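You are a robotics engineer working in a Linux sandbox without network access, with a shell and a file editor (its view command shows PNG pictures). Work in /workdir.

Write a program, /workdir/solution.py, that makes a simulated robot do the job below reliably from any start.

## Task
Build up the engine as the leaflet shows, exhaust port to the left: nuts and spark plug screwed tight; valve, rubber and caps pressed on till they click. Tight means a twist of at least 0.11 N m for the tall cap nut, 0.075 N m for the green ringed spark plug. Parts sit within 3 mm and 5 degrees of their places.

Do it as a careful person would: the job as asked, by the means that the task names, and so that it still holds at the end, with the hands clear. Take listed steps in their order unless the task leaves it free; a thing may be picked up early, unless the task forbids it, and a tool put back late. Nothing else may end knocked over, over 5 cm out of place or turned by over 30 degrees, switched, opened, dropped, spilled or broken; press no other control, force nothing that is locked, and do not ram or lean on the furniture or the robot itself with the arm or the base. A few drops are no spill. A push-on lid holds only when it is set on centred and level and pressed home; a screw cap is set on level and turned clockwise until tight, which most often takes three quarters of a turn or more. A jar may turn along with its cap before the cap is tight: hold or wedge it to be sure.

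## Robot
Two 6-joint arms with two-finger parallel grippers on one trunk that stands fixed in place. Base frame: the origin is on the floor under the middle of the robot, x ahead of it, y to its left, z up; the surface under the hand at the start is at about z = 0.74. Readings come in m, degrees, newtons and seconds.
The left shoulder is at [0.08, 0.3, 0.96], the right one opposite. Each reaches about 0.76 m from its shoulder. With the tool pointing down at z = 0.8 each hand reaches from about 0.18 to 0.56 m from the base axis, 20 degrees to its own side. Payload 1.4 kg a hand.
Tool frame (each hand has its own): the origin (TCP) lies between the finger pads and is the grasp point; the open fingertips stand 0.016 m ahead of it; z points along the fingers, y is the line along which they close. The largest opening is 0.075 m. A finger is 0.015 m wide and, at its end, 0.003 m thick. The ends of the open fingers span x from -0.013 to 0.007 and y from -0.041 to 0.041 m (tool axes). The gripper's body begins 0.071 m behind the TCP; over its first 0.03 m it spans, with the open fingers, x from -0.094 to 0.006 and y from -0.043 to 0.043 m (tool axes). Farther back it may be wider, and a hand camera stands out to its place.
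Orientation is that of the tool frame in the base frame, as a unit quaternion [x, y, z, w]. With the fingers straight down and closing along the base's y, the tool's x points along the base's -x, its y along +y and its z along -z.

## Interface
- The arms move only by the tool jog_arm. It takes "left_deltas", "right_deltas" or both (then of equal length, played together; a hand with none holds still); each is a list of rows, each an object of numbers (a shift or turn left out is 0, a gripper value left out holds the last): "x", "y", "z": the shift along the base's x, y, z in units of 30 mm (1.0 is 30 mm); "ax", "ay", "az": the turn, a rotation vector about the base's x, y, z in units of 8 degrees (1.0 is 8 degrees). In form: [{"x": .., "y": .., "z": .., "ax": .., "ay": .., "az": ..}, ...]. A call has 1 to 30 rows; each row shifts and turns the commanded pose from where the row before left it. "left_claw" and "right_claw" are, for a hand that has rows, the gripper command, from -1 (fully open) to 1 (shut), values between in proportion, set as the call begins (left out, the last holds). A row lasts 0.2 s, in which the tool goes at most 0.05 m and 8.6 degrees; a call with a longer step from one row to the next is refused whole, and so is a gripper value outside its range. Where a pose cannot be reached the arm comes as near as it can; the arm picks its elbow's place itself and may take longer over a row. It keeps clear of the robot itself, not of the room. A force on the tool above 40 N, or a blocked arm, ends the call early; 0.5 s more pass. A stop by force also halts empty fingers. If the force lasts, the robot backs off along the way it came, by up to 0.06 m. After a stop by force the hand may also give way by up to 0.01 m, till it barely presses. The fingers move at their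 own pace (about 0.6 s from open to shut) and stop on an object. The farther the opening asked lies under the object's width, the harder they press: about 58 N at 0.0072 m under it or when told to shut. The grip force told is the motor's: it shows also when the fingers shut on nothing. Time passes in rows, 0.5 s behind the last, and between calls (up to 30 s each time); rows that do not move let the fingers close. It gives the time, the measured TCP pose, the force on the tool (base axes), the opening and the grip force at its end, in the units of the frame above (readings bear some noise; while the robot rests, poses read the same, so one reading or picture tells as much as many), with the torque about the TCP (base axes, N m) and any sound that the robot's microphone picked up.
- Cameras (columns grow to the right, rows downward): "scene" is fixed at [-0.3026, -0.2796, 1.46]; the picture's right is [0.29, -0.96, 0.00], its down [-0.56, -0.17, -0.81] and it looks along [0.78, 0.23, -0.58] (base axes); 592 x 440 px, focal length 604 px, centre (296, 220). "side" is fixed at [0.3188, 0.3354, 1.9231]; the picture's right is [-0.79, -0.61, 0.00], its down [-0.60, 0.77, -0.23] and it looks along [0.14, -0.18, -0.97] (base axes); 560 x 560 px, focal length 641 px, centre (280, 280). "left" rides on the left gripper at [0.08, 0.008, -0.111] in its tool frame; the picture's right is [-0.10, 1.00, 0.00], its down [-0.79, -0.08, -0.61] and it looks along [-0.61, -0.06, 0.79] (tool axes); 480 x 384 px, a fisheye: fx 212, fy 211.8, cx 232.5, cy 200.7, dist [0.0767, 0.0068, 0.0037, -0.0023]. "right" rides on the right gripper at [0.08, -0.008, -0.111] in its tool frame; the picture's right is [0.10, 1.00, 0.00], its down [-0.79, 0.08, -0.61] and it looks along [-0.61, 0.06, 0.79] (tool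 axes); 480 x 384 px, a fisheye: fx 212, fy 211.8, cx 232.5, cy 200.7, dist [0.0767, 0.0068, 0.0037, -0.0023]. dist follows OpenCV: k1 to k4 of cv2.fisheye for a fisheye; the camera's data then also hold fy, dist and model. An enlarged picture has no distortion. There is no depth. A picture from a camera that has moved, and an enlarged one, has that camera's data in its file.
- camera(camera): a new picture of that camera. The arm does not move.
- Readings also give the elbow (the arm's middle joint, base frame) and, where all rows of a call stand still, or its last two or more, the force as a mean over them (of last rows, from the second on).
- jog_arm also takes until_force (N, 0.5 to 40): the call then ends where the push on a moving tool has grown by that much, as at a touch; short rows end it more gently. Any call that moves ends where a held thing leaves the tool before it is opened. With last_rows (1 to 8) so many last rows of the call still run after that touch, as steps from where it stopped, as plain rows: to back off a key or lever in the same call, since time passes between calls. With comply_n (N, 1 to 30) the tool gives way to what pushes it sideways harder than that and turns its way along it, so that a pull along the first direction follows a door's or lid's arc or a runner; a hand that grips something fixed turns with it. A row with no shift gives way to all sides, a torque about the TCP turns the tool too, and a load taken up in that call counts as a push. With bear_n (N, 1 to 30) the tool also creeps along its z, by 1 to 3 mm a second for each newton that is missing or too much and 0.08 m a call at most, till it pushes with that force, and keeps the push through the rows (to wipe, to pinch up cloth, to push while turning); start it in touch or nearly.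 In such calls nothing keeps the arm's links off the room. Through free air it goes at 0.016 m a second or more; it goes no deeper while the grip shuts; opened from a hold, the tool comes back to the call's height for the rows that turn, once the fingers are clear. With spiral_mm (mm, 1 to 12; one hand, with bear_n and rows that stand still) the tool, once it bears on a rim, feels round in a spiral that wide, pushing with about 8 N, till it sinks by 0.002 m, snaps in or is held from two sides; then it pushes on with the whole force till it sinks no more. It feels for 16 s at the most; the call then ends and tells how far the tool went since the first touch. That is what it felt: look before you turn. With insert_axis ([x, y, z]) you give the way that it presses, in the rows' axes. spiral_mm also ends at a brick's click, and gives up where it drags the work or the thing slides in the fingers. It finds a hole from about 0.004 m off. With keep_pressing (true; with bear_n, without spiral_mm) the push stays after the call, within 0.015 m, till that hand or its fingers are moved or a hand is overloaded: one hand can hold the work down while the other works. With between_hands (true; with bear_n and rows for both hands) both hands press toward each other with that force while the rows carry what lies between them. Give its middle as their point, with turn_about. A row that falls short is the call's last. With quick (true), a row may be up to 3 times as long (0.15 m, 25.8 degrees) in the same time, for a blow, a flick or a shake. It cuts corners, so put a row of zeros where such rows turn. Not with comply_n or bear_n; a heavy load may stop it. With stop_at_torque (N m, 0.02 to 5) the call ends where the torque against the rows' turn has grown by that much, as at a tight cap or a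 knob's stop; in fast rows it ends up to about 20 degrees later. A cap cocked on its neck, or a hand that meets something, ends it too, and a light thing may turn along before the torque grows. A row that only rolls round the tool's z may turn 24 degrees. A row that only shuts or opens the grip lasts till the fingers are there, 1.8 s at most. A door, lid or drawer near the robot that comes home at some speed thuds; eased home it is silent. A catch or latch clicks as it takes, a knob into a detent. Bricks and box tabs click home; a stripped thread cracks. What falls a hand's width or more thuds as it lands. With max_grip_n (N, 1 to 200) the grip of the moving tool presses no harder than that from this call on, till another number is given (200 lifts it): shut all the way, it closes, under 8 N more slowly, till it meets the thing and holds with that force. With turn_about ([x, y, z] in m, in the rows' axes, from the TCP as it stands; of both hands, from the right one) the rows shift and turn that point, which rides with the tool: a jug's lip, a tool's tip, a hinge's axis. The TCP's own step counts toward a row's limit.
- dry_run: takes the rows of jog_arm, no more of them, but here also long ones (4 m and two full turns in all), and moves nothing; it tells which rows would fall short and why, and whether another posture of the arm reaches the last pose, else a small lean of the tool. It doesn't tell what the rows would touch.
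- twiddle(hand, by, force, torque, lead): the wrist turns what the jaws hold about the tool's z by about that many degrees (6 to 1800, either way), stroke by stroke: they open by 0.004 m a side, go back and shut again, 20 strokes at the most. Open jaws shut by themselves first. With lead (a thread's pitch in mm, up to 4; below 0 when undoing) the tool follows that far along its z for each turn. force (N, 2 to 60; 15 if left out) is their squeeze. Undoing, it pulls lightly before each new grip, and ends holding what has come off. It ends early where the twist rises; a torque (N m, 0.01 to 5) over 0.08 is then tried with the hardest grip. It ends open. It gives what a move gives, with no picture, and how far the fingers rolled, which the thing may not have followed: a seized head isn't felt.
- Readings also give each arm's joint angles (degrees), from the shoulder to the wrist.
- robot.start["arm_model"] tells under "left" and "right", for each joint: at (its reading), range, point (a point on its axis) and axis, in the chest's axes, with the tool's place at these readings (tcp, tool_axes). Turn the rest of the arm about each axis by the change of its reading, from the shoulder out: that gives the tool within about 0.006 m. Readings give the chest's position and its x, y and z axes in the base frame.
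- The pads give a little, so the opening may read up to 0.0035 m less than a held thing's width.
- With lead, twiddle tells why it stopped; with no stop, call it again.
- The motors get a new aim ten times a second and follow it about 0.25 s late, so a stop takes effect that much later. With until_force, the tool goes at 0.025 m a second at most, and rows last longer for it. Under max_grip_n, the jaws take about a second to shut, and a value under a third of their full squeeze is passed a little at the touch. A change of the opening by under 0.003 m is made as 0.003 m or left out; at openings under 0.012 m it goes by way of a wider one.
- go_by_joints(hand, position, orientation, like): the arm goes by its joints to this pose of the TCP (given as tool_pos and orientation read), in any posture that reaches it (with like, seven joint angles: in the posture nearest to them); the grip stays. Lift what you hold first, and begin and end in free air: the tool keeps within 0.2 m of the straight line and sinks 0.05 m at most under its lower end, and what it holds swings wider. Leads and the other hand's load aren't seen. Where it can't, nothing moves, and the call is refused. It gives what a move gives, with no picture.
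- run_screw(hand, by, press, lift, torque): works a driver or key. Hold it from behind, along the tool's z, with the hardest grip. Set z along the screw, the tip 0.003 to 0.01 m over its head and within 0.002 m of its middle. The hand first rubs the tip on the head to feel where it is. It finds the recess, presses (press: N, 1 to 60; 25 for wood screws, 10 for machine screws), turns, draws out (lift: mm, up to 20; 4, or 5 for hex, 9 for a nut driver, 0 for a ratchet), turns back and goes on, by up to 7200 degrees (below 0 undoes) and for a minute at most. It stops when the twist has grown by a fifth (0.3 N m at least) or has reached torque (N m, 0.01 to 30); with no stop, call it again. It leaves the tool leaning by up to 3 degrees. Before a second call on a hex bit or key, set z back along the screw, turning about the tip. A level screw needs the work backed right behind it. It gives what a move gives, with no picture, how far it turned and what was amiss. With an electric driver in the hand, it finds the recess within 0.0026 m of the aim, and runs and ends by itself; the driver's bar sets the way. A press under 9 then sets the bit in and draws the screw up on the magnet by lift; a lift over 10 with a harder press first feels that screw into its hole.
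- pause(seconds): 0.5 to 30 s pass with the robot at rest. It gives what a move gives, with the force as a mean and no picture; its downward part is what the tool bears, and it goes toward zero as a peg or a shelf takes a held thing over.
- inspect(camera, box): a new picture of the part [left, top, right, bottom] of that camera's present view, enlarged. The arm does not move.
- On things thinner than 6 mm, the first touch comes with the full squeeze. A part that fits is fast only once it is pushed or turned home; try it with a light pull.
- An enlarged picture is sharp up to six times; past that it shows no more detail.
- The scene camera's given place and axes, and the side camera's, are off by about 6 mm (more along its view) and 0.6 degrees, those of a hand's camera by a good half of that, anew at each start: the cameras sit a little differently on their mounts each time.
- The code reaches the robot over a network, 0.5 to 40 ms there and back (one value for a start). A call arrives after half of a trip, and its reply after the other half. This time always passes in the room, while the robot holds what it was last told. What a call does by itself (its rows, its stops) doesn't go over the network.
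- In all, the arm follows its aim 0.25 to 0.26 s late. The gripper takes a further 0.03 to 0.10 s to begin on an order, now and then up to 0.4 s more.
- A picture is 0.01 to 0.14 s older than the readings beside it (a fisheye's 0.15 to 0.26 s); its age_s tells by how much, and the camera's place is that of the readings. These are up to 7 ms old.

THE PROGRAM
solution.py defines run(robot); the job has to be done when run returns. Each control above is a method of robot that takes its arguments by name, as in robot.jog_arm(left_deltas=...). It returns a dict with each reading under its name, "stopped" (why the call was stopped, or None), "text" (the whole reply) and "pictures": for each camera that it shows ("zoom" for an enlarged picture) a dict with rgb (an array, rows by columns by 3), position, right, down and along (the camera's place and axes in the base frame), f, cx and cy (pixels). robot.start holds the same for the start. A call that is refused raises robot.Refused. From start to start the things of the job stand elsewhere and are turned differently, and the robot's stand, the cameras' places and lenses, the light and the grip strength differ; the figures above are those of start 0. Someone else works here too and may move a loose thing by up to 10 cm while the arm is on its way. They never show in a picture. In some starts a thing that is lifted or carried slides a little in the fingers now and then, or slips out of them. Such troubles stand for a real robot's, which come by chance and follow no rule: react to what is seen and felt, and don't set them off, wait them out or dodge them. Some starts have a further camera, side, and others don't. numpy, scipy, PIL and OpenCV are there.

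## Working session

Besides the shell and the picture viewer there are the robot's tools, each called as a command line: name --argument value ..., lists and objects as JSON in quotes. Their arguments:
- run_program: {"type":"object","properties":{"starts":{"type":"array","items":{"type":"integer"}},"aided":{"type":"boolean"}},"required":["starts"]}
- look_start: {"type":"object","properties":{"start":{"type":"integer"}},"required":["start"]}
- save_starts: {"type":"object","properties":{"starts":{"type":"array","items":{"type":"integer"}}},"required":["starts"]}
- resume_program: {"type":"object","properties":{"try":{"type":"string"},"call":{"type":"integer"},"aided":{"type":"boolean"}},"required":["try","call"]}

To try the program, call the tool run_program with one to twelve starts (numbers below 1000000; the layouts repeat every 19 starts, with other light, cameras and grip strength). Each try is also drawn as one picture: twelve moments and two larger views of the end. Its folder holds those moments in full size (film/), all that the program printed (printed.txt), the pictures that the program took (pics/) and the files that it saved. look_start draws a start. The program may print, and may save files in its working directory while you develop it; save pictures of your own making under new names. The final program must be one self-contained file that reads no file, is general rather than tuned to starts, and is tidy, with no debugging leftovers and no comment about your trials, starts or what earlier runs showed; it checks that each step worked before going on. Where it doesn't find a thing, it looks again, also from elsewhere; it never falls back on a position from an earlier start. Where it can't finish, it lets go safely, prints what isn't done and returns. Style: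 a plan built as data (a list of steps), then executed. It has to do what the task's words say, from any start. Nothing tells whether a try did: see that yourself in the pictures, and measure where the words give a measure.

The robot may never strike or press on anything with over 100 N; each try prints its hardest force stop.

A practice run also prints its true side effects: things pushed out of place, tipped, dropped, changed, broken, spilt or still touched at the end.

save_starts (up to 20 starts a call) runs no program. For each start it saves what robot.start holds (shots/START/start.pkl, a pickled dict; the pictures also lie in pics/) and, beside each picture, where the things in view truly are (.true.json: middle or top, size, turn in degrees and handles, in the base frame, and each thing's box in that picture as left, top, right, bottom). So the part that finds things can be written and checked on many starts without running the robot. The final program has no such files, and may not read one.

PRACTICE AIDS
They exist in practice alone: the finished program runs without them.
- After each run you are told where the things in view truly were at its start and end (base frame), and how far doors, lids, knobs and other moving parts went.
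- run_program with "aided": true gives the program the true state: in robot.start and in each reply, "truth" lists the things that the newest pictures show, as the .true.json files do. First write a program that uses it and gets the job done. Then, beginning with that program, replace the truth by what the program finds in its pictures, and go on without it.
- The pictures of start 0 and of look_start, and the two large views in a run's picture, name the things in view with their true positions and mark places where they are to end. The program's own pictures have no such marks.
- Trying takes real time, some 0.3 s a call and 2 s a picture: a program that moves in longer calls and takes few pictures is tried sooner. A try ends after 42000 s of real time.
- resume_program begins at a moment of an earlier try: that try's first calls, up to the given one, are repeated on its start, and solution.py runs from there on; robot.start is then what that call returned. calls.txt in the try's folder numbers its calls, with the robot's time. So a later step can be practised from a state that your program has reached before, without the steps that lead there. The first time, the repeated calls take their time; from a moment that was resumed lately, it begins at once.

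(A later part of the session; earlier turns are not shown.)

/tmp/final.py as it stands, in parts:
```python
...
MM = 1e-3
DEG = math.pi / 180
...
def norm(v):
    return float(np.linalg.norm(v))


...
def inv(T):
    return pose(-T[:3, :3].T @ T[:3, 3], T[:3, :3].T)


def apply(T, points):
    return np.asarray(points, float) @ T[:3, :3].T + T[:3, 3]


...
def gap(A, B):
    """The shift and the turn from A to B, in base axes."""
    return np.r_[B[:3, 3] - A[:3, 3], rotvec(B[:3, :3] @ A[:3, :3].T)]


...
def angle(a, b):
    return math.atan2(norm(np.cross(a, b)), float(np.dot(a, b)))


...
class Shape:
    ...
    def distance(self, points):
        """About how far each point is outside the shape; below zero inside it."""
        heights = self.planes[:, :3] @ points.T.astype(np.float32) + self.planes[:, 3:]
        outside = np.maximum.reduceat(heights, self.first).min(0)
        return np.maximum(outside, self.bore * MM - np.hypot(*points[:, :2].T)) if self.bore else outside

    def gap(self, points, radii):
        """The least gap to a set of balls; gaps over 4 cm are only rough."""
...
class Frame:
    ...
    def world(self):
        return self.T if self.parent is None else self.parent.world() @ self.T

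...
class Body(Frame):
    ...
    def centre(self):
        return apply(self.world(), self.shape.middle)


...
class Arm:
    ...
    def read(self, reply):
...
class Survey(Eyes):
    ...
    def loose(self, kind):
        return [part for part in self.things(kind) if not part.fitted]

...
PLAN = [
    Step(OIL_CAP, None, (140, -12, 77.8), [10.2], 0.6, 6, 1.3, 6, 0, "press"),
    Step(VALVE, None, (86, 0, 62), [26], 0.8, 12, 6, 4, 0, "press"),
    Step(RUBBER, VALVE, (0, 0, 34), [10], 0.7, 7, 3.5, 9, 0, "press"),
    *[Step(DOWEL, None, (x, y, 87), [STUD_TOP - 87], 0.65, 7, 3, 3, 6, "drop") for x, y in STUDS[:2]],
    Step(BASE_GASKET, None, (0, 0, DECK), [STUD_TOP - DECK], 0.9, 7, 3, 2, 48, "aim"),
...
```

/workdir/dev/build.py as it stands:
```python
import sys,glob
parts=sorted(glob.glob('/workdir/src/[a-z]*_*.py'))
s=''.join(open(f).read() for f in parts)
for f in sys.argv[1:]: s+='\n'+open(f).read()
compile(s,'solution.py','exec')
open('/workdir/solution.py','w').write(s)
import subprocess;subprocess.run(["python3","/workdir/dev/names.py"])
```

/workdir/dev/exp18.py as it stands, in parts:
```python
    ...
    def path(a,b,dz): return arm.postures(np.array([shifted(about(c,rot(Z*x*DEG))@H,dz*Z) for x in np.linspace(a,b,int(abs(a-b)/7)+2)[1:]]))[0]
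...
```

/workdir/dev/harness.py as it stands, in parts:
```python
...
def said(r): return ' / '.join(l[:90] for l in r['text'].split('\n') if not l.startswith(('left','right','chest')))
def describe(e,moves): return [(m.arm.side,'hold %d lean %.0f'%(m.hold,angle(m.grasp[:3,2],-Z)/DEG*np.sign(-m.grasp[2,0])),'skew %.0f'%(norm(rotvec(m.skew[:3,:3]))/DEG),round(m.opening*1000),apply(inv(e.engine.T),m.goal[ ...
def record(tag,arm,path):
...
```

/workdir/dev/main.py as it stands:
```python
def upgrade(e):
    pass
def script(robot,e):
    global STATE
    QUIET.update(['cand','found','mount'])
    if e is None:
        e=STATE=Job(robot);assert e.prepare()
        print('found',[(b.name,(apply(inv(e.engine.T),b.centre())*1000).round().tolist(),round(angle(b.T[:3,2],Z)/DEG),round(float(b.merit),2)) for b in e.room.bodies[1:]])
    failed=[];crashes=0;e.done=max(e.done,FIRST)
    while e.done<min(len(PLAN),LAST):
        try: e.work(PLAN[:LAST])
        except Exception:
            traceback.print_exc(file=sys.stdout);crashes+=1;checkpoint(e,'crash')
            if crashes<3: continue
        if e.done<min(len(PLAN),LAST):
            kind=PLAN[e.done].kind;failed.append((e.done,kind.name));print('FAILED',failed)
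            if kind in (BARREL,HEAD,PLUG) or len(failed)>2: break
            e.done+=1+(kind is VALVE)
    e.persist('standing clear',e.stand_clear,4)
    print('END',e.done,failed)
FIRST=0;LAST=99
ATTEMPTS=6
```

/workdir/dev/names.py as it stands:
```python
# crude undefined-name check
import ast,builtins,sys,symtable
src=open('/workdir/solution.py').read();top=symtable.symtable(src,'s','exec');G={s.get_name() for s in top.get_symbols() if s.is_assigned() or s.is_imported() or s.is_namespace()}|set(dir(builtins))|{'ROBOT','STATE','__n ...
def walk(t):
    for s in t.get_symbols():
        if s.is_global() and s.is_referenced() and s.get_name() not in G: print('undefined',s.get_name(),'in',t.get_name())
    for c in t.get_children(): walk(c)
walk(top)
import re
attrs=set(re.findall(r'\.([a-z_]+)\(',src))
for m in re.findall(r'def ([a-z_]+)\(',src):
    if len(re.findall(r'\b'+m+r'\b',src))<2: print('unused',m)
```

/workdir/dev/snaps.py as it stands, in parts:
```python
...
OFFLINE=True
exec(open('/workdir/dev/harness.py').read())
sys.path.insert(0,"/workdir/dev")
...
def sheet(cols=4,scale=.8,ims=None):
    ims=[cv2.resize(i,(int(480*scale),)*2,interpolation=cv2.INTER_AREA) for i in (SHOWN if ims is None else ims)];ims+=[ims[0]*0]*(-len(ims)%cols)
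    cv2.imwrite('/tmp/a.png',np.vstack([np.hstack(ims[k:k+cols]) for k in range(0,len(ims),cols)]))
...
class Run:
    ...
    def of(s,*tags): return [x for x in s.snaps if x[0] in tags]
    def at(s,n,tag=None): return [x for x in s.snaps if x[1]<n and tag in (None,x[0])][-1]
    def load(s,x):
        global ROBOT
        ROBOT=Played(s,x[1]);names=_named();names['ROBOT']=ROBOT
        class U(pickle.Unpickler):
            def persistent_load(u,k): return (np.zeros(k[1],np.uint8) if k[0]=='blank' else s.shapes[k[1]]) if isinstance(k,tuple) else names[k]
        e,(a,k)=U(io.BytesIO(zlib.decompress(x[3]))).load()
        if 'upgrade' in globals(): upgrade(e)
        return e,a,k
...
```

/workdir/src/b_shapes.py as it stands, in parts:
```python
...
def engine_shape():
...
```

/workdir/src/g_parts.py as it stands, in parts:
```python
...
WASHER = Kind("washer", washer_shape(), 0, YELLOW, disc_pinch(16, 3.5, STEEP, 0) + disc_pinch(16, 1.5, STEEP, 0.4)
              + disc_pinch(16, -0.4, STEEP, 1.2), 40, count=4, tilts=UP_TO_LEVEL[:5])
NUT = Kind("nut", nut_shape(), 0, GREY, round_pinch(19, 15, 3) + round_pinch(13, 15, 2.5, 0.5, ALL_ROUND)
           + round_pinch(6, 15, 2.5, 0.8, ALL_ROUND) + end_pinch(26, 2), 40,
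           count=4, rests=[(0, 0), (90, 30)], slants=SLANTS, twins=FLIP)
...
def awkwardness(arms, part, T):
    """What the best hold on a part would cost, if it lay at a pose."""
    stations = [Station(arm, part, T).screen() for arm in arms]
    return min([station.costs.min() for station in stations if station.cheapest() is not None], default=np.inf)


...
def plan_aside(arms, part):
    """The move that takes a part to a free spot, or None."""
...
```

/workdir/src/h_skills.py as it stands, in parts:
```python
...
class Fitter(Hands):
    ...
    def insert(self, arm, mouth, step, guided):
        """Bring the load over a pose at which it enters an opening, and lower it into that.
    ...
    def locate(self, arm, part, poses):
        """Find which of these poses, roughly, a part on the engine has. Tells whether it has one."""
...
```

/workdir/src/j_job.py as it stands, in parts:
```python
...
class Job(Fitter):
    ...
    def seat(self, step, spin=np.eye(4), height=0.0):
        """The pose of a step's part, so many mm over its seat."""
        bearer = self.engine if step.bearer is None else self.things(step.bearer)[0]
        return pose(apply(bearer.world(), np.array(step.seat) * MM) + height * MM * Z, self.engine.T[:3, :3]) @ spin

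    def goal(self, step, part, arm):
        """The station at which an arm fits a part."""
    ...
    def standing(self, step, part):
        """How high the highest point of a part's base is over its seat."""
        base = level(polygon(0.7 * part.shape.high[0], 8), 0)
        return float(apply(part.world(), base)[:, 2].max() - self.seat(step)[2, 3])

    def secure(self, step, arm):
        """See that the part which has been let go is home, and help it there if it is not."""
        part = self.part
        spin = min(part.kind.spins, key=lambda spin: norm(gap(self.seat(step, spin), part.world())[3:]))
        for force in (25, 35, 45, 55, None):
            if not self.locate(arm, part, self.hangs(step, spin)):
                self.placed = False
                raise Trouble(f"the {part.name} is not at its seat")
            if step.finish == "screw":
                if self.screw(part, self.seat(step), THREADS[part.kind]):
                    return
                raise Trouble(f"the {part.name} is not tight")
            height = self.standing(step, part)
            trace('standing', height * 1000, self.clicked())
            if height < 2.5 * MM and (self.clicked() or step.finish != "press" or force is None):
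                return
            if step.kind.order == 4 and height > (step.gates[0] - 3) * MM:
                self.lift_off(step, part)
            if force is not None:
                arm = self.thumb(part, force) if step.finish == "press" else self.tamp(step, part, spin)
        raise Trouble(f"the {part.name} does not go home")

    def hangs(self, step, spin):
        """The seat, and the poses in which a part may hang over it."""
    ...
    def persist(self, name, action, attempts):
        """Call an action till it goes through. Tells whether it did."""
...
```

```bash
cd /workdir; cat > /tmp/e2.py <<'EOF'
import sys;sys.path.insert(0,'/workdir/dev');from sub import *
sub('src/j_job.py','(step.gates[0] - 3) * MM','(step.gates[0] - 6) * MM')
sub('dev/harness.py',"apply(inv(e.engine.T),m.goal[:3,3]).round(2).tolist(),round(m.goal[2,2],1).item())","m.goal is not None and (apply(inv(e.engine.T),m.goal[:3,3]).round(2).tolist(),round(m.goal[2,2],1).item()))")
EOF
python3 /tmp/e2.py; cd dev; cat > /tmp/t1.py <<'EOF'
exec(open('/workdir/dev/snaps.py').read())
R=Run('081_start101')
print([(x[0],x[1]) for x in R.snaps if 760<x[1]<800])
x=R.at(790,'locate')
for x in [s for s in R.of('locate') if 770<s[1]<800][:1]:
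    e,a,k=R.load(x)
    step=PLAN[7];part=a[1]
    spin = min(part.kind.spins, key=lambda spin: norm(gap(e.seat(step, spin), part.world())[3:]))
    try: print(e.locate(a[0],part,e.hangs(step,spin)))
    except StopIteration as s: print(s)
    print(e.standing(step,part), angle(part.T[:3,2],Z)/DEG)
    moves,cost=e.moves(step,part);print(cost,describe(e,moves))
sheet(2,1.2)
EOF
python3 /tmp/t1.py
```

```text
[('line_up', 762), ('line_up', 765), ('line_up', 768), ('line_up', 771), ('locate', 777), ('orient', 777), ('orient', 781), ('look_at', 783), ('moves', 789), ('get_level', 792), ('examine', 793), ('examine', 795)]
778 lock left [0.84] [-0.61 -1.16  0.01  0.32  0.06 -0.12]
779 locate head gasket [0.5  0.45 0.47 0.42 0.51 0.43 0.36 0.46 0.98 0.37 0.51 0.38 0.36 0.34 0.4 ] [ -1.04  -1.36  14.48  15.28 -15.18   0.33]
True
0.02476180316149068 21.534827316862
1.6693749007944803 [('right', 'hold 8 lean 24', 'skew 0', 33, ([0.0, 0.0, 0.16], 1.0))]
```

```bash
cd /workdir/dev; cat > /tmp/t2.py <<'EOF'
exec(open('/workdir/dev/snaps.py').read())
R=Run('081_start96')
print([(x[0],x[1]) for x in R.snaps if 470<x[1]<520])
x=[s for s in R.snaps if 480<s[1]<520][0]
e,a,k=R.load(x)
e.engine.shape=engine_shape()
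for p in e.loose(NUT)+e.loose(WASHER):
    c=apply(inv(e.engine.T),p.centre())*1000
    if abs(c[1])<80 and -80<c[0]<190:
        print(p.name,c.round(),angle(p.T[:3,2],Z)/DEG,awkwardness(e.arms,p,p.T), e.engine.shape.distance(apply(inv(e.engine.T)@p.T,p.shape.corners)).min()*1000)
        m=plan_aside(e.arms,p);print(m and describe(e,[m]))
EOF
python3 /tmp/t2.py; cat > x3.py <<'EOF'
def upgrade(e):
    e.engine.shape=engine_shape()
LAST=9
EOF
python3 build.py harness.py main.py x3.py; grep -n "checkpoint\|def run" -A3 harness.py | head -60
```

```text
[('line_up', 472), ('line_up', 476), ('line_up', 480), ('locate', 486), ('orient', 486), ('look_at', 488), ('look_at', 496), ('moves', 503), ('get_level', 506), ('examine', 507), ('examine', 509), ('examine', 511), ('examine_load', 516), ('examine_load', 519)]
nut [ 89. -60.  12.] 90.0956980724378 inf -0.08280296
None
undefined SNAP in restore
unused __getattr__
unused pack
8:    checkpoint(e,'trouble' if isinstance(t,Trouble) else 'crash')
9-def G6(a,b): return gap(a,b)*np.repeat([1000,1/DEG],3)
10-def said(r): return ' / '.join(l[:90] for l in r['text'].split('\n') if not l.startswith(('left','right','chest')))
11-def describe(e,moves): return [(m.arm.side,'hold %d lean %.0f'%(m.hold,angle(m.grasp[:3,2],-Z)/DEG*np.sign(-m.grasp[2,0])),'skew %.0f'%(norm(rotvec(m.skew[:3,:3]))/DEG),round(m.opening*1000),m.goal is not None and (apply(inv(e.engine.T),m.goal[:3,3]).round(2).tolist(),round(m.goal[2,2],1).item())) for m in moves]
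--
31:def checkpoint(state,label=''):
32-    names={id(v):k for k,v in _named().items()};names[id(ROBOT)]='ROBOT'
33-    class P(pickle.Pickler):
34-        def persistent_id(s,o): return names.get(id(o))
--
66:def run(robot):
67-    global ROBOT
68-    ROBOT=Counted(robot);out=sys.stdout;sys.stdout=open('log.txt','w',buffering=1)
69-    global STATE
--
74:        if STATE is not None: checkpoint(STATE,'crash')
75-    sys.stdout.close();sys.stdout=out;print(''.join(open('log.txt').readlines()[-2:])[-200:])
76-SHAPES={}
77-def snap(tag,e,args):
```

resume_program --try "081_start101" --call 777

```text
start 101: the program ran to its end; ended at 2798 s after 1640 calls; force stops 1, the hardest at 41 N; side effects: none; picture: runs/082_start101/film.png
truly, at the start (base frame, m): base gasket middle [0.515, 0.145, 0.755], turned -140.0 degrees; copper head gasket middle [0.606, 0.223, 0.755], turned -140.0 degrees; finned barrel middle [0.597, -0.013, 0.777], turned 123.0 degrees; cylinder head middle [0.759, 0.074, 0.756], turned -122.0 degrees; thick washer middle [0.412, 0.047, 0.756], turned -135.0 degrees; thick washer middle [0.377, 0.012, 0.756], turned -135.0 degrees; thick washer middle [0.342, -0.023, 0.756], turned -135.0 degrees; thick washer middle [0.306, -0.059, 0.756], turned -135.0 degrees; tall cap nut middle [0.442, 0.018, 0.761], turned -135.0 degrees; tall cap nut middle [0.407, -0.018, 0.761], turned -135.0 degrees; tall cap nut middle [0.371, -0.053, 0.761], turned -135.0 degrees; tall cap nut middle [0.287, -0.153, 0.747], turned 59.0 degrees; green ringed spark plug middle [0.266, -0.195, 0.75], turned 88.0 degrees; plug cap middle [0.522, -0.4, 0.75], turned -20.0 degrees; reed valve middle [0.553, -0.252, 0.762], turned -102.0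 degrees; inlet rubber middle [0.468, -0.33, 0.755], turned 23.0 degrees
truly, at the end (base frame, m): base gasket middle [0.495, -0.127, 0.833], turned -135.0 degrees; copper head gasket middle [0.494, -0.129, 0.913], turned -135.0 degrees; finned barrel middle [0.502, -0.12, 0.86], turned -136.0 degrees; cylinder head middle [0.367, -0.569, 0.756], turned -42.0 degrees; thick washer middle [0.412, 0.047, 0.756], turned -135.0 degrees; thick washer middle [0.377, 0.012, 0.756], turned -135.0 degrees; thick washer middle [0.342, -0.023, 0.756], turned -135.0 degrees; thick washer middle [0.306, -0.059, 0.756], turned -135.0 degrees; tall cap nut middle [0.442, 0.018, 0.761], turned -135.0 degrees; tall cap nut middle [0.407, -0.018, 0.761], turned -135.0 degrees; tall cap nut middle [0.371, -0.053, 0.761], turned -135.0 degrees; tall cap nut middle [0.287, -0.153, 0.747], turned 59.0 degrees; green ringed spark plug middle [0.266, -0.195, 0.75], turned 88.0 degrees; plug cap middle [0.522, -0.4, 0.75], turned -20.0 degrees; reed valve middle [0.434, -0.188, 0.824], turned -135.0 degrees; inlet rubber middle [0.434, -0.188, 0.851], turned 84.0 degrees
2412 put down False [-2.34 -2.23  3.12 -0.02  0.06 -0.65]
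END 8 [(7, 'head gasket'), (8, 'head')]
```

```bash
cd /workdir/runs; cat ../dev/seg.sh; head -60 082_start101/log.txt | cut -c1-220; grep -c . 082_start101/log.txt; grep -n "TROUBLE\|Trouble\|: the \|: no " 082_start101/log.txt | cut -c1-160 | head -30
```

```text
seg () 
{ 
    awk -v a=$2 -v b=$3 '{n=$1+0; if($1=="CK")n=$3; if(n>0)c=n} c>=a&&c<=b' ${RUN:-069}_start$1/log.txt | grep -v "step\|settle" | cut -c1-170
}
resumed /workdir/runs/081_start101/ck_982.8_777.pkl 982.8 [-0.2 -0.2 -0.2  0.3  0.1  0.1]
785 look at head gasket None
head gasket: no head gasket is to be found
CK call 918 t 1160 cpu 8 trouble
head gasket: no head gasket is to be found
CK call 1006 t 1257 cpu 14 trouble
head gasket: no head gasket is to be found
CK call 1092 t 1350 cpu 20 trouble
head gasket: no head gasket is to be found
CK call 1181 t 1455 cpu 25 trouble
head gasket: no head gasket is to be found
CK call 1269 t 1559 cpu 32 trouble
head gasket: no head gasket is to be found
CK call 1362 t 1666 cpu 39 trouble
FAILED [(7, 'head gasket')]
1368 look at head (array([ 0.2 ,  1.19,  0.53, -0.16, -0.11, -0.06]), 1.03)
1368 plan head inf []
1368 drag plan [('left', 'hold 83 lean 54', 'skew 7', 25, False)]
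1372 level [0. 0. 0. 0. 0. 0.]
1373 examine head 0.80 [ 1.08 -1.73  0.53  0.17 -0.1  -0.11]
1375 examine head 0.81 [ 0.08 -0.62 -0.26 -0.11  0.05 -0.08]
1376 settle [-2.7  -3.24 -5.57  0.11  0.14 -0.15]
1377    step left [0.   0.46 0.   0.   1.37 0.  ] share [ nan 1.16  nan  nan 0.84  nan] boost [1.7  1.15 1.15 1.15 1.15 1.15] friction [0.   1.99 0.   0.   0.76 0.  ]
1377 settle [-3.97  0.82 -8.88  0.37  0.24  0.2 ]
1378    step left [ 0.    0.    1.17  0.    0.   -0.67] share [ nan  nan 1.9   nan  nan 0.45] boost [1.7  1.15 1.15 1.15 1.15 1.15] friction [ 0.    0.    1.08  0.    0.   -0.61]
1378 settle [-2.49  0.85 -9.07  0.46  0.23  0.15]
1379    step left [0.   0.77 0.   0.   0.   0.  ] share [ nan 0.97  nan  nan  nan  nan] boost [1.7  1.15 1.15 1.15 1.15 1.15] friction [0.   1.99 0.   0.   0.   0.  ]
1379 settle [-1.7   0.45 -4.37  0.4   0.08  0.15]
1380    step left [0.   0.   0.57 0.   0.   0.  ] share [ nan  nan 1.43  nan  nan  nan] boost [1.7  1.15 0.99 1.15 1.15 1.15] friction [0.   0.   1.08 0.   0.   0.  ]
1380 settle [-0.68  0.37 -3.47  0.39  0.04  0.15]
1381    step left [0.   0.29 0.   0.   0.   0.  ] share [  nan -0.46   nan   nan   nan   nan] boost [1.7  1.15 1.15 1.15 1.15 1.15] friction [0.   1.99 0.   0.   0.   0.  ]
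1381 settle [-0.39  0.28 -3.17  0.4   0.03  0.17]
1382    step left [0.   0.26 0.   0.   0.   0.  ] share [nan 2.4 nan nan nan nan] boost [1.7  1.35 1.15 1.15 1.15 1.15] friction [0.   1.99 0.   0.   0.   0.  ]
1382 settle [-0.19  0.25 -0.31  0.37 -0.05  0.18]
1383 grip 2.70 of 3.00 24.10 [-0.25 -1.69  0.42 -1.53  0.3  -0.53]
1384 examine head 0.86 [-1.92  1.56  0.52  0.48 -0.26  3.64]
1384 drag [-0.77  0.64  0.  ] [-53.71  45.01   0.    -0.     0.    30.  ] 12
1385 dragged 2.70 [ 2.53 -0.27 -0.04 -1.01 -0.01 -0.03]
1395 look at head (array([ 2.12, -0.62, -0.56, -0.55, -0.17,  0.76]), 1.04)
1395 plan head 4.79 [('left', 'hold 12 lean 48', 'skew 21', 47, ([0.0, -0.0, 0.16], 1.0))]
1395 rake left [-17.5   30.31   0.  ] 54.00
1399 level [ 1.05  0.78  0.94 -0.04 -0.06 -0.08]
1400 examine head 0.93 [ 1.06  0.51  0.73  0.02 -0.25 -0.12]
1401 rake at [ 0.33  3.28  2.14 -0.04  0.11  0.36]
1402   sink 8.14 short 5.70
1403   sink 8.14 short 3.60
1403 rake down [ 2.13  3.67  1.7  -0.11 -0.29  0.39]
1404 raked [ 0.75 -1.82 -0.64 -0.41 -0.27 -0.52]
1413 look at head (array([-2.1 ,  0.99, -0.71,  0.08,  0.13,  3.41]), 1.05)
1413 plan head 1.14 [('left', 'hold 12 lean 48', 'skew 0', 47, ([0.0, 0.0, 0.16], 1.0))]
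1417 level [-0.6  -0.3   0.41  0.06  0.08  0.01]
1418 examine head 0.73 [-0.38 -0.65  0.45  0.12  0.08 -0.1 ]
1420 examine head 0.69 [-0.5   0.87 -0.03  0.03 -0.03  0.13]
1422 examine head 0.75 [ 0.09  0.02  0.37 -0.03 -0.05 -0.05]
1423 settle [-3.6  -0.72 -4.94  0.17  0.27 -0.05]
1424    step left [0.   0.   0.71 0.   0.62 0.  ] share [ nan  nan 1.18  nan 0.77  nan] boost [1.7  1.15 1.15 1.15 1.15 1.15] friction [0.   0.   1.01 0.   0.76 0.  ]
1424 settle [-0.85  0.25 -1.42  0.23  0.09  0.08]
1425    step left [0.   0.   0.   0.37 0.   0.  ] share [ nan  nan  nan 1.53  nan  nan] boost [1.7  1.15 1.15 1.15 1.15 1.15] friction [0.   0.   0.   1.25 0.   0.  ]
1425 settle [ 0.96  0.13 -0.03  0.18 -0.09  0.1 ]
1426 grip 34.70 of 33.20 57.00 [-0.88 -0.33  0.02 -0.52  0.22 -0.41]
852
3:head gasket: no head gasket is to be found
5:head gasket: no head gasket is to be found
7:head gasket: no head gasket is to be found
9:head gasket: no head gasket is to be found
11:head gasket: no head gasket is to be found
13:head gasket: no head gasket is to be found
148:head: the head does not go on
261:head: the head does not go on
367:head: the head does not go on
645:head: the head does not go on
687:head: the head is not where it was
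844:head: the head does not go on
```

```bash
cd /workdir/dev; rm -rf ../runs/082_start101/pics; sed -n 66,75p harness.py; cat > x3.py <<'EOF'
def upgrade(e):
    e.engine.shape=engine_shape()
    e.attempts=0
    print('RESULT',e.persist('resumed', functools.partial(e.attempt, PLAN[7]), 3))
LAST=0
EOF
python3 build.py harness.py main.py x3.py
```

```text
def run(robot):
    global ROBOT
    ROBOT=Counted(robot);out=sys.stdout;sys.stdout=open('log.txt','w',buffering=1)
    global STATE
    STATE=restore()
    try: script(ROBOT,STATE)
    except Exception:
        traceback.print_exc(file=sys.stdout)
        if STATE is not None: checkpoint(STATE,'crash')
    sys.stdout.close();sys.stdout=out;print(''.join(open('log.txt').readlines()[-2:])[-200:])
undefined SNAP in restore
unused __getattr__
unused pack
```

resume_program --try "081_start101" --call 777

```text
start 101: the program ran to its end; ended at 1085 s after 138 calls; force stops 0; side effects: none; picture: runs/083_start101/film.png
truly, at the start (base frame, m): base gasket middle [0.515, 0.145, 0.755], turned -140.0 degrees; copper head gasket middle [0.606, 0.223, 0.755], turned -140.0 degrees; finned barrel middle [0.597, -0.013, 0.777], turned 123.0 degrees; cylinder head middle [0.759, 0.074, 0.756], turned -122.0 degrees; thick washer middle [0.412, 0.047, 0.756], turned -135.0 degrees; thick washer middle [0.377, 0.012, 0.756], turned -135.0 degrees; thick washer middle [0.342, -0.023, 0.756], turned -135.0 degrees; thick washer middle [0.306, -0.059, 0.756], turned -135.0 degrees; tall cap nut middle [0.442, 0.018, 0.761], turned -135.0 degrees; tall cap nut middle [0.407, -0.018, 0.761], turned -135.0 degrees; tall cap nut middle [0.371, -0.053, 0.761], turned -135.0 degrees; tall cap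 nut middle [0.287, -0.153, 0.747], turned 59.0 degrees; green ringed spark plug middle [0.266, -0.195, 0.75], turned 88.0 degrees; plug cap middle [0.522, -0.4, 0.75], turned -20.0 degrees; reed valve middle [0.553, -0.252, 0.762], turned -102.0 degrees; inlet rubber middle [0.468, -0.33, 0.755], turned 23.0 degrees
truly, at the end (base frame, m): copper head gasket middle [0.494, -0.128, 0.898], turned -135.0 degrees; finned barrel middle [0.502, -0.12, 0.86], turned -136.0 degrees; cylinder head middle [0.759, 0.074, 0.756], turned -122.0 degrees; thick washer middle [0.412, 0.047, 0.756], turned -135.0 degrees; thick washer middle [0.377, 0.012, 0.756], turned -135.0 degrees; thick washer middle [0.342, -0.023, 0.756], turned -135.0 degrees; thick washer middle [0.306, -0.059, 0.756], turned -135.0 degrees; tall cap nut middle [0.442, 0.018, 0.761], turned -135.0 degrees; tall cap nut middle [0.407, -0.018, 0.761], turned -135.0 degrees; tall cap nut middle [0.371, -0.053, 0.761], turned -135.0 degrees; tall cap nut middle [0.287, -0.153, 0.747], turned 59.0 degrees; green ringed spark plug middle [0.266, -0.195, 0.75], turned 88.0 degrees; plug cap middle [0.522, -0.4, 0.75], turned -20.0 degrees; reed valve middle [0.434, -0.188, 0.824], turned -135.0 degrees; inlet rubber middle [0.434, -0.188, 0.851], turned 84.0 degrees; oil filler cap middle [0.387, -0.218, 0.83], turned -66.0 degrees
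CK call 915 t 1085 cpu 16 trouble
END 7 []
```

```bash
cd /workdir/runs; grep -v "step\|settle" 083_start101/log.txt | cut -c1-200 | head -60
```

```text
resumed /workdir/runs/081_start101/ck_982.8_777.pkl 982.8 [-0.2 -0.2 -0.2  0.3  0.1  0.1]
778 lock left [0.84] [-0.7  -1.07  0.08  0.3   0.02 -0.12]
779 locate head gasket [0.49 0.43 0.43 0.42 0.47 0.44 0.38 0.45 0.97 0.39 0.49 0.33 0.34 0.34 0.43] [ -1.08  -1.29  14.53  15.26 -15.2    0.32]
779 standing 24.82 False
785 level [-0.44  1.05  0.69 -0.36 -0.14 -0.17]
786 examine head gasket 0.90 [-0.09  1.04  1.89 -0.31 -0.03 -0.09]
788 examine head gasket 0.95 [-1.52 -1.17 -2.17 -0.18  0.22 -0.04]
790 examine head gasket 0.97 [-0.3  -0.87  0.18  0.22 -0.07 -0.03]
793 grip 18.00 of 18.96 17.00 [ 0.81 -1.18 -0.23  0.41  0.16 -0.59]
796 load head gasket 0.90 271 [-0.12 -0.25 -0.26  0.41 -0.26  0.19] opening 18.00
resumed: the head gasket has caught on the studs
CK call 796 t 1011 cpu 2 trouble
798 load head gasket 0.90 271 [ 0.01  0.   -0.03  0.   -0.01  0.02] opening 18.00
801 load head gasket 0.91 270 [ 0.16  0.06 -0.23 -0.15  0.03 -0.07] opening 18.00
803 watched True
804 lock right [0.75 0.75 0.76 0.76] [ 0.59  0.33  1.48  0.08 -0.18  0.41]
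805 lock left [0.89] [-1.11 -1.51 -0.28 -0.04  0.37  0.01]
806 load head gasket 0.92 270 [ 0.07  0.01 -0.06  0.01 -0.05  0.07] opening 18.00
808 triangulate [0.95 0.93 0.93 0.93 0.78 0.75] [-0.26 -0.16  0.2  -0.03  0.01  0.02]
812 lock right [0.76 0.76 0.76 0.76] [0.62 0.33 0.03 0.09 0.07 0.14]
812 line up [  0.94   0.98 270.   221.  ] marks [0.89 0.98 0.77] [0.14 0.13 0.4 ] [ 0.03  0.26 -0.23] part [-0.02 -0.01  0.01  0.09 -0.11  0.04]
812 off [-0.2   1.61] height 8.41 [ 0.42 -1.3   0.24]
816 lock right [0.77 0.77 0.77 0.77] [-0.01  0.01 -0.32 -0.19  0.16  0.12]
816 line up [  0.93   0.99 270.   221.  ] marks [0.94 0.98 0.78] [-0.07  0.02  0.13] [-0.01  0.   -0.24] part [-0.07 -0.03  0.15 -0.02  0.   -0.02]
816 off [0.2  1.53] height 5.97 [ 0.38 -1.11  0.34]
820 lock right [0.78 0.77 0.78] [ 0.15 -0.1  -0.46 -0.23  0.16  0.42]
820 line up [  0.93   0.99 270.   222.  ] marks [0.92 0.98 0.78] [-0.13 -0.06  0.31] [ 0.04  0.11 -0.17] part [-0.03 -0.    0.01 -0.02 -0.08 -0.  ]
820 off [0.49 0.24] height 2.85 [ 0.01 -0.82 -0.46]
824 lock right [0.78 0.78 0.79] [ 0.23  0.17 -0.31 -0.11  0.15  0.16]
824 line up [  0.92   1.   270.   222.  ] marks [0.92 0.98 0.78] [-0.2  -0.06  0.37] [ 0.02  0.36 -0.18] part [ 0.03  0.01 -0.02  0.02 -0.04  0.03]
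824 off [0.58 0.13] height 2.59 [-0.   -0.8  -0.48]
828 lock right [0.78] [ 0.19  0.07 -0.42 -0.12  0.14  0.08]
828 line up [  0.93   1.   270.   222.  ] marks [0.92 0.98 0.79] [-0.2  -0.05  0.34] [ 0.02  0.15 -0.1 ] part [-0.01 -0.   -0.03 -0.04  0.   -0.01]
828 off [0.53 0.06] height 2.40 [ 0.05 -0.76 -0.67]
832 lock right [0.78 0.78] [ 0.02  0.33 -0.48 -0.13  0.06  0.07]
832 line up [  0.93   0.99 270.   222.  ] marks [0.94 0.98 0.77] [-0.15 -0.03  0.28] [ 0.02  0.15 -0.11] part [ 0.09  0.01 -0.1   0.02 -0.03  0.01]
832 off [0.63 0.02] height 2.61 [ 0.05 -0.75 -0.67]
836 lock right [0.77 0.77 0.77 0.77] [ 0.2   0.16 -0.37 -0.11  0.13  0.08]
836 line up [  0.93   1.   270.   222.  ] marks [0.91 0.98 0.77] [-0.28 -0.09  0.39] [ 0.04  0.39 -0.09] part [-0.06 -0.03  0.09 -0.   -0.01  0.02]
836 off [ 0.57 -0.04] height 2.71 [ 0.08 -0.71 -0.77]
840 lock right [0.79] [ 0.17 -0.1  -0.25 -0.04  0.16  0.02]
840 line up [  0.94   0.99 270.   223.  ] marks [0.92 0.98 0.79] [-0.21 -0.05  0.34] [ 0.01  0.39 -0.08] part [-0.02  0.01  0.04  0.   -0.02 -0.01]
840 off [ 0.5 -0.1] height 2.84 [ 0.09 -0.65 -0.93]
844 lock right [0.78] [ 0.3   0.19 -0.48 -0.1   0.11 -0.  ]
844 line up [  0.94   1.   270.   222.  ] marks [0.93 0.97 0.77] [-0.27 -0.11  0.41] [ 0.02  0.13 -0.17] part [-0.01 -0.01  0.03 -0.03 -0.01 -0.02]
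844 off [ 0.55 -0.18] height 3.19 [ 0.09 -0.65 -0.94]
848 lock right [0.78 0.78] [ 0.2   0.21 -0.4  -0.07  0.15  0.04]
848 line up [  0.94   1.   269.   222.  ] marks [0.91 0.97 0.77] [-0.22 -0.08  0.29] [ 0.06  0.4  -0.06] part [ 0.04  0.03 -0.07  0.01 -0.01  0.01]
848 off [ 0.44 -0.3 ] height 3.21 [ 0.04 -0.61 -0.97]
852 lock right [0.79] [ 0.24  0.14 -0.38 -0.1   0.13  0.01]
852 line up [  0.94   1.   270.   222.  ] marks [0.93 0.97 0.78] [-0.27 -0.12  0.35] [ 0.02  0.32 -0.11] part [-0.02 -0.    0.03 -0.01 -0.02 -0.01]
852 off [ 0.56 -0.33] height 3.20 [ 0.03 -0.6  -1.  ]
856 lock right [0.79] [ 0.34  0.19 -0.07 -0.09  0.11  0.02]
856 line up [  0.94   1.   270.   223.  ] marks [0.93 0.97 0.79] [-0.21 -0.1   0.26] [ 0.08  0.12 -0.08] part [-0.05 -0.02  0.11  0.02 -0.01  0.02]
856 off [ 0.61 -0.39] height 3.08 [ 0.04 -0.58 -1.01]
860 lock right [0.78 0.78 0.78 0.78] [ 0.77 -1.59 -0.53 -0.12  0.16 -0.21]
860 line up [  0.94   1.   269.   222.  ] marks [0.94 0.98 0.78] [-0.11 -0.12  0.2 ] [ 0.12  0.15 -0.07] part [ 0.15  0.04 -0.33 -0.01 -0.03  0.02]
860 off [0.02 2.28] height 2.88 [ 0.01 -0.63 -0.7 ]
861   sink 9.88 short 5.63
862   sink 9.88 short 5.12
```

```bash
cd /workdir/runs; grep -v "step\|settle\|lock\|line up" 083_start101/log.txt | cut -c1-200 | tail -n +30; cat ../src/e_arm.py | sed -n 1,330p
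```

```text
861   sink 9.88 short 5.63
862   sink 9.88 short 5.12
865 lowered [-0.06 -2.29  0.21 -0.04  0.09  0.64]
866   shake 2 [ 0.24 -0.09  1.08  0.06 -0.18  0.01]
870 lowered [ 0.02 -2.32  0.24  0.    0.05  0.53]
875 load head gasket 0.91 268 [-0.13 -0.06  0.31 -0.04  0.08 -0.06] opening 18.00
877 triangulate [0.94 0.93 0.93 0.93 0.69 0.72] [-0.74 -0.44  0.73  0.11 -0.29 -0.11]
881 off [0.47 1.93] height 8.39 [ 0.38 -1.02  0.08]
885 off [-0.42  1.27] height 7.72 [ 0.29 -0.75  0.2 ]
889 off [-0.5   1.12] height 7.82 [ 0.26 -0.72  0.25]
893 off [-0.52  0.8 ] height 7.95 [ 0.24 -0.7   0.21]
897 off [-0.67  0.44] height 8.05 [ 0.22 -0.67  0.11]
901 off [-0.3   0.29] height 8.04 [ 0.02 -0.82  0.67]
902   sink 15.04 short -0.83
905 lowered [-0.29 -0.21 -7.59 -0.45  1.69 -0.77]
CK call 909 t 1079 cpu 15 placed head gasket
911 locate head gasket [0.94 0.72 0.36 0.34 0.35 0.72 0.35 0.26 0.39 0.31 0.28 0.3  0.29 0.35 0.31] [-0.95 -0.41  0.52 -0.04  0.15  0.04]
911 standing 0.59 False
RESULT True
standing clear: the left arm was stopped: out of reach
CK call 912 t 1082 cpu 16 trouble
standing clear: the left arm was stopped: out of reach
CK call 913 t 1082 cpu 16 trouble
standing clear: the left arm was stopped: out of reach
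CK call 914 t 1084 cpu 16 trouble
standing clear: the left arm was stopped: out of reach
CK call 915 t 1085 cpu 16 trouble
END 7 []
# ---------------------------------------------------------------- the room and the arms

class Body(Frame):
    """A thing with a shape and a pose."""

    def __init__(self, name, shape, T, parent=None, halo=-0.25 * MM):
        super().__init__(T, parent, shape)
        self.name, self.halo = name, halo

    def centre(self):
        return apply(self.world(), self.shape.middle)


def trunk_shape():
    s = Shape(10)
    s.box((-250, -431, 785), (160, 431, 865), "black")
    for side in (1, -1):
        s.lathe([(54, 850), (54, 1015)], "black", at(60, side * 300))
    s.box((-160, -50, 895), (-30, 50, 1500), "black")
    return s.finish()


class Room:
    """Everything that stands on or by the bench."""

    def __init__(self):
        self.trunk = Body("trunk", trunk_shape(), np.eye(4), halo=4 * MM)
        self.bodies = []
        self.engine = None
        self.walls = np.zeros((0, 4))
        self.clicks = 0

    def listen(self, reply):
        """Keep count of the parts that have clicked home, less those that have popped out again."""
        sounds = reply["text"].partition("heard")[2].partition("\n")[0]
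        self.clicks += sounds.count("snap") + sounds.count("click") - sounds.count("pop")

    def clearance(self, balls, skip=(), table=True):
        """The least gap between the balls (rows of x, y, z and radius) and the things."""
        balls = balls.reshape(-1, 4)
        least = (balls[:, 2] - balls[:, 3]).min() - TABLE if table else 1.0
        for wall in self.walls:
            least = min(least, (balls[:, :3] @ wall[:3] + wall[3] - balls[:, 3]).min())
        low, high = (balls[:, :3] - balls[:, 3:]).min(0), (balls[:, :3] + balls[:, 3:]).max(0)
        for body in self.bodies:
            centre = body.centre()
            if body not in skip and norm(centre - np.clip(centre, low, high)) < body.shape.radius + 0.04:
                least = min(least, body.shape.gap(apply(inv(body.world()), balls[:, :3]), balls[:, 3]))
        return least

    def touching(self, balls, skip):
        """For each set of balls: whether any of them is inside a thing."""
        hit = np.zeros(len(balls), bool)
        for body in self.bodies + [self.trunk]:
            near = np.linalg.norm(balls[:, 0, :3] - body.centre(), axis=1) < body.shape.radius + 0.22
            for chunk in np.array_split(np.flatnonzero(near & ~hit & (body not in skip)), len(balls) // 300 + 1):
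                points, radii = apply(inv(body.world()), balls[chunk, :, :3]), balls[chunk, :, 3]
                inside = np.linalg.norm(points - np.clip(points, body.shape.low, body.shape.high), axis=2) <= radii
                inside[inside] = body.shape.distance(points[inside]) < radii[inside]
                hit[chunk] = inside.any(1)
        return hit

    def floor(self, points):
        """The height of what there is to rest on under each point."""
        heights = np.full(points.shape[:-1], TABLE)
        for body in self.bodies:
            if body.shape.floors:
                local = apply(inv(body.world()), points)
                for x, y, wide, deep, top in body.shape.floors:
                    heights[(np.abs(local[..., 0] - x) < wide) & (np.abs(local[..., 1] - y) < deep)] = TABLE + top
        return heights

    def dropped(self, shape, T):
        """A pose, lowered or raised till the shape rests on something."""
        points = apply(T, shape.skin[:, :3])
        return shifted(T, Z * (self.floor(points) - points[:, 2]).max())


def carried(poses, balls):
    """Balls given in a frame, at each of its poses."""
    points = balls[:, :3] @ np.swapaxes(poses[..., :3, :3], -1, -2) + poses[..., None, :3, 3]
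    return np.concatenate([points, np.broadcast_to(balls[:, 3:], points.shape[:-1] + (1,))], -1)


def hand_balls(opening):
    """Balls that cover the hand; those far from the fingertips are padded, since their place is less sure."""
    finger = FINGER_BALLS + [0, opening / 2, 0, 0]
    balls = np.vstack([finger, finger * [1, -1, 1, 1], PALM_BALLS])
    balls[:, 3] += 0.03 * np.maximum(np.linalg.norm(balls[:, :3] * [1, 0, 1], axis=1) - 0.02, 0)
    return balls


def stance(yaw, pitch, roll=0.0):
    """Tool orientations that lean from straight down towards a heading, then roll about the fingers."""
    return turns(2, yaw) @ turns(1, -pitch) @ DOWN @ turns(2, roll)


def poses_of(positions, matrices):
    T = np.zeros(np.broadcast_shapes(np.shape(positions)[:-1], np.shape(matrices)[:-2]) + (4, 4))
    T[..., :3, :3], T[..., :3, 3], T[..., 3, 3] = matrices, positions, 1
    return T


FOLDED = np.radians([0, -55, 126, 56, 90, 0])
ROOM_TO_LIMITS = 4 * DEG
MOST_OPEN = 0.075
JOINT_COST = np.array([1.5, 1.0, 1.0, 0.6, 0.6, 0.4])
UNLOADED = np.array([True, False, False, False, True, True])
JITTER = np.array([0.08, 0.13, 0.17, 0.2, 0.2, 0.3]) * DEG
TUG = np.array([1.7, 1.15, 1.15, 1.15, 1.15, 1.15])
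STIFFNESS = np.array([80.0, 80.0, 80.0, 10.0, 10.0, 10.0])


class Arm:
    """One arm with its hand and camera. Poses are the true ones, as far as they are known."""

    def __init__(self, robot, side, room):
        self.robot, self.side, self.room = robot, side, room
        self.linkage = Linkage(robot.start, side)
        self.lens = robot.start["pictures"][side]
        self.other = self.load = self.command = None
        self.gripped = 0.0
        self.home = FOLDED
        self.fix, self.fixed_at = np.eye(4), FOLDED
        self.q, self.slack = FOLDED, np.zeros(6)
        self.adrift, self.bench = True, None
        self.boost, self.tugged = TUG, np.zeros(6)
        self.droop, self.drag, self.lessons = np.radians([0, -0.3, 0, 0, 0, 0]), np.zeros(6), np.zeros(6)
        self.read(robot.start)
        axes = rot(rotvec(np.c_[self.lens["right"], self.lens["down"], self.lens["along"]]))
        self.mount = inv(self.told) @ pose(self.lens["position"], axes)

    # ---- readings

    def read(self, reply):
        self.reply = reply
        self.told = pose(reply[self.side + "_tool_pos"], Rotation.from_quat(reply[self.side + "_orientation"]).as_matrix())
        before, self.q = self.q, self.linkage.angles(reply[self.side + "_joint angles"], self.told[:3, 3])
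        self.opening = float(reply[self.side + "_opening"])
        if self.command is None:
            self.command = self.q
        self.aim = self.command - self.burden(self.q)
        lead = self.aim - self.q
        loose = np.where(np.abs(lead) > 0.15 * DEG, np.sign(lead), self.slack + (self.q - before) / (0.16 * DEG))
        self.slack = np.clip(np.where(UNLOADED, loose, lead / self.friction(self.q)), -1, 1)
        self.hand = Frame(self.correction(self.q) @ self.modelled())
        self.fingers = [Body("finger", shape, pose((0, side * self.opening / 2, 0)), self.hand, 0.6 * MM)
                        for side, shape in FINGERS.items()]
        self.palm = Body("palm", PALM, np.eye(4), self.hand, 3 * MM)
        if self.load is not None:
            self.load.parent = self.hand

    def modelled(self):
        return self.linkage.true(self.q, self.slack)[2]

    def correction(self, q):
        """What the last sighting of the engine added to the model; it fades away from that posture."""
        share = math.exp(-(norm(q - self.fixed_at) / 0.6) ** 2)
        anchor = self.linkage.links(self.fixed_at)[2]
        return blend(anchor, self.fix @ anchor, share) @ inv(anchor)

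    def learn(self):
        """Keep what a fit has found of the hand's pose."""
        self.fix, self.fixed_at = self.hand.T @ inv(self.modelled()), self.q

    def forget(self):
        """Go by the model alone again."""
        self.fix = np.eye(4)
        self.read(self.reply)

    def postures(self, T):
        """The readings that give these poses of the hand, and the room left to the joints' limits."""
        middle = self.linkage.readings(T.reshape(-1, 4, 4)[-1])[0]
        return self.linkage.readings(inv(self.correction(middle)) @ T)

    def heft(self, q):
        """The torque with which each joint carries the load."""
        if self.load is None:
            return 0.0
        points, axes, T = self.linkage.links(q)
        centre = (T @ np.r_[apply(self.load.T, self.load.shape.middle), 1])[..., None, :3]
        return self.load.kind.weight * np.cross(axes, centre - points)[..., 2]

    def friction(self, q):
        """How far the command must be ahead of each joint to keep it moving."""
        degrees = np.array([0.48, 0.35, 0.6, 1.0, 0.95, 0.74]) + np.abs(self.linkage.weight(q)) * [0, 0.12, 0.08, 0.25, 0, 0]
        return (degrees + np.abs(self.heft(q)) * np.array([0, 0.18, 0.13, 0.7, 0.7, 0.7])) * DEG + self.drag

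    def burden(self, q):
        """How far the command must be ahead of each joint to carry the arm and its load."""
        return self.droop + self.heft(q) / STIFFNESS

    def relief(self, q):
        """How much of a great burden is left to the friction at rest: with the command too far ahead, the arm is stopped."""
        share = np.clip((abs(self.burden(q)[1:4].sum()) - 8.5 * DEG) / (6 * DEG), 0, 0.6)
        return share * self.friction(q) * np.sign(self.heft(q)) * ~UNLOADED

    # ---- keeping clear

    def limb_balls(self, q):
        points, axes, _ = self.linkage.true(q)
        back = unit(points[..., 2, :] - points[..., 3, :])
        knee = points[..., 2, :] + 0.055 * np.cross(axes[..., 2, :], back)
        spans = [(points[..., 1, :], points[..., 2, :], 5, 0.05), (knee, points[..., 3, :], 6, 0.045),
                 (points[..., 4, :], points[..., 4, :] - 0.06 * axes[..., 4, :], 3, 0.04)]
        return np.stack([np.concatenate([a + (b - a) * share, np.full(a.shape[:-1] + (1,), radius)], -1)
                         for a, b, count, radius in spans for share in np.linspace(0, 1, count)], -2)

    def outline(self, q):
        """A few coarse balls for the whole arm."""
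        hand = np.array([(-0.04, 0, -0.15, 0.04), (-0.07, 0, -0.07, 0.06), (-0.02, 0, -0.07, 0.06),
                         (-0.01, 0, -0.015, 0.045), (0.04, 0, -0.122, 0.025), (0.088, 0, -0.122, 0.025)])
        if self.load is not None:
            hand = np.vstack([hand, np.r_[apply(self.load.T, self.load.shape.middle), self.load.shape.radius]])
        return np.concatenate([self.limb_balls(q), carried(self.linkage.true(q)[2], hand)], -2)

    def apart(self, q, other_q):
        """The least gap between the arms, beyond that which the robot keeps by itself."""
        a, b = self.outline(q).reshape(-1, 1, 4), self.other.outline(other_q).reshape(1, -1, 4)
        return float((np.linalg.norm(a[..., :3] - b[..., :3], axis=2) - a[..., 3] - b[..., 3]).min()) - 0.022

    def off_trunk(self, q, opening):
        """The least gap between the trunk and the hand, both where that is and where the robot takes it to be."""
        balls = hand_balls(opening)
        balls = np.concatenate([carried(self.linkage.true(q)[2], balls), carried(self.linkage.links(q)[2], balls[:-6]),
                                self.limb_balls(q)[..., 6:, :] + [0, 0, 0, 0.01]], -2).reshape(-1, 4)
        return self.room.trunk.shape.gap(balls[:, :3], balls[:, 3])

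    def clearance(self, q, opening=None, skip=(), table=True):
        """The least gap between the empty arm, in any of these postures, and the room or the trunk."""
        opening = self.opening if opening is None else opening
        least = min(self.off_trunk(q, opening) - 0.004, self.room.clearance(self.limb_balls(q)[..., 3:, :], skip) - 0.006)
        if least < 0:
            return least
        return min(least, self.room.clearance(carried(self.linkage.true(q)[2], hand_balls(opening)), skip, table))

    def free(self, path):
        """The least gap on a way through open space, the load and the other arm included."""
        skip = [self.load]
        least = min(self.apart(path, self.other.q), self.clearance(path, skip=skip))
        if self.load is not None and least > 0:
            load = carried(self.linkage.true(path)[2] @ self.load.T, self.load.shape.skin)
            outer = load.reshape(-1, 4)
            least = min(least, self.room.clearance(load, skip), self.room.trunk.shape.gap(outer[:, :3], outer[:, 3]))
        return least

    def divided(self, corners, shift, turn_by):
        """Postures along straight lines in joint space, close enough for the tool to move in such steps."""
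        path = [corners[0][None]]
        for a, b in zip(corners, corners[1:]):
            T = self.linkage.links(np.linspace(a, b, 9))[2]
            steps = np.array([gap(P, Q) for P, Q in zip(T, T[1:])])
            count = 8 * max(np.linalg.norm(steps[:, :3], axis=1).max() / shift,
                            np.linalg.norm(steps[:, 3:], axis=1).max() / turn_by)
            path.append(np.linspace(a, b, int(count) + 2)[1:])
        return np.vstack(path)

    def detours(self, start, goal):
        """Postures by way of which the arm may get round things, the likeliest first."""
        for lift, q in itertools.product((8, 16, 28), ((start + goal) / 2, start, goal)):
            yield q + np.array([0, -lift, 0, lift / 2, 0, 0]) * DEG
        folded = [np.r_[q[0], FOLDED[1:]] for q in (start, goal)]
        yield from folded
        chance = np.random.default_rng(0)
        for spread, q in zip(np.linspace(0.05, 0.5, 240), itertools.cycle([start, goal, start, goal] + folded)):
            yield q - [0, spread, 0, 0, 0, 0] + chance.normal(0, spread / 2, 6)

    def route(self, goal):
        """Corners in joint space of a free way to a posture. Ways are grown from both ends till they meet."""
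        least = min(self.free(self.q[None]), self.free(goal[None]), 0.02) - 0.003
        low, high = (self.linkage.limits + [ROOM_TO_LIMITS, -ROOM_TO_LIMITS]).T

        def leads(way, q, to_end=False):
            path = self.divided([way[-1], q], 0.02, 8 * DEG)
            middle = path[3 * (len(way) == 1):len(path) - 3 * to_end]
            return (not len(middle) or self.free(middle) > max(least, 0.012)) and self.free(np.r_[path[:3], path[-3:]]) > least

        if leads([self.q], goal, True):
            return [self.q, goal]
        sides = [[self.q]], [[goal]]
        for detour in self.detours(self.q, goal):
            q, found = np.clip(detour, np.maximum(low, [-2, -2, 0.5, -2, 0, -3]), high), []
            for ways in sides if self.free(q[None]) > max(least, 0.012) else ():
                near = ways[:1] + sorted(ways[1:], key=lambda way: norm(way[-1] - q))[:2]
                found += itertools.islice((way for way in near if leads(way, q)), 1)
                if found and found[-1][0] is ways[0][0]:
                    ways.append(found[-1] + [q])
            if len(found) == 2:
                return found[0] + [q] + found[1][::-1]
        raise Trouble(f"the {self.side} arm finds no free way")

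    # ---- moving

    def play(self, aims, **options):
        """Command these postures, one a row. Tells why the arm stopped early, if it did."""
        rows, last, aims = [], self.linkage.links(self.command)[2], np.asarray(aims)
        for T in self.linkage.links(aims + self.burden(aims))[2]:
            step = gap(last, T)
            count = int(max(norm(step[:3]) / 0.049, norm(step[3:]) / (8.5 * DEG))) + 1
            values = np.r_[step[:3] / 0.03, step[3:] / (8 * DEG)] / count
            for k in range(count):
                rows.append((dict(zip(("x", "y", "z", "ax", "ay", "az"), values.tolist())),
                             pose(last[:3, 3] + step[:3] * (k + 1) / count,
                                  rot(step[3:] * (k + 1) / count) @ last[:3, :3])))
            last = T
        for first in range(0, len(rows), 30):
            part = rows[first:first + 30]
            try:
                reply = self.robot.jog_arm(**{self.side + "_deltas": [row for row, _ in part]}, **options)
            except self.robot.Refused as refusal:
                return str(refusal)
            self.room.listen(reply)
            trouble = reply["stopped"] or ("out of reach" if "out of reach" in reply["text"] else None)
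            self.command = None if trouble else self.linkage.solve(part[-1][1])[0]
            self.adrift |= bool(options)
            self.read(reply)
            self.other.read(reply)
            if trouble:
                self.adrift = self.other.adrift = True
                return trouble
        return None

    def follow(self, path, rest=2, push=0.0, free=False, wait=0, **options):
        """Go along postures, with the command ahead of each joint by its friction and by a push."""
        path, self.tugged = np.vstack([self.q, path]), np.zeros(6)
        leads, lead = [], np.clip((self.aim - self.q) / self.friction(self.q), -1, 1)
        for k in range(1, len(path)):
            ahead = path[min(k + 2, len(path) - 1)] - path[k - 1]
            moving = np.minimum(np.abs(ahead) / (0.12 * DEG), 1) ** 2
            lead = moving * np.sign(ahead) + (1 - moving) * lead * 0.5
```

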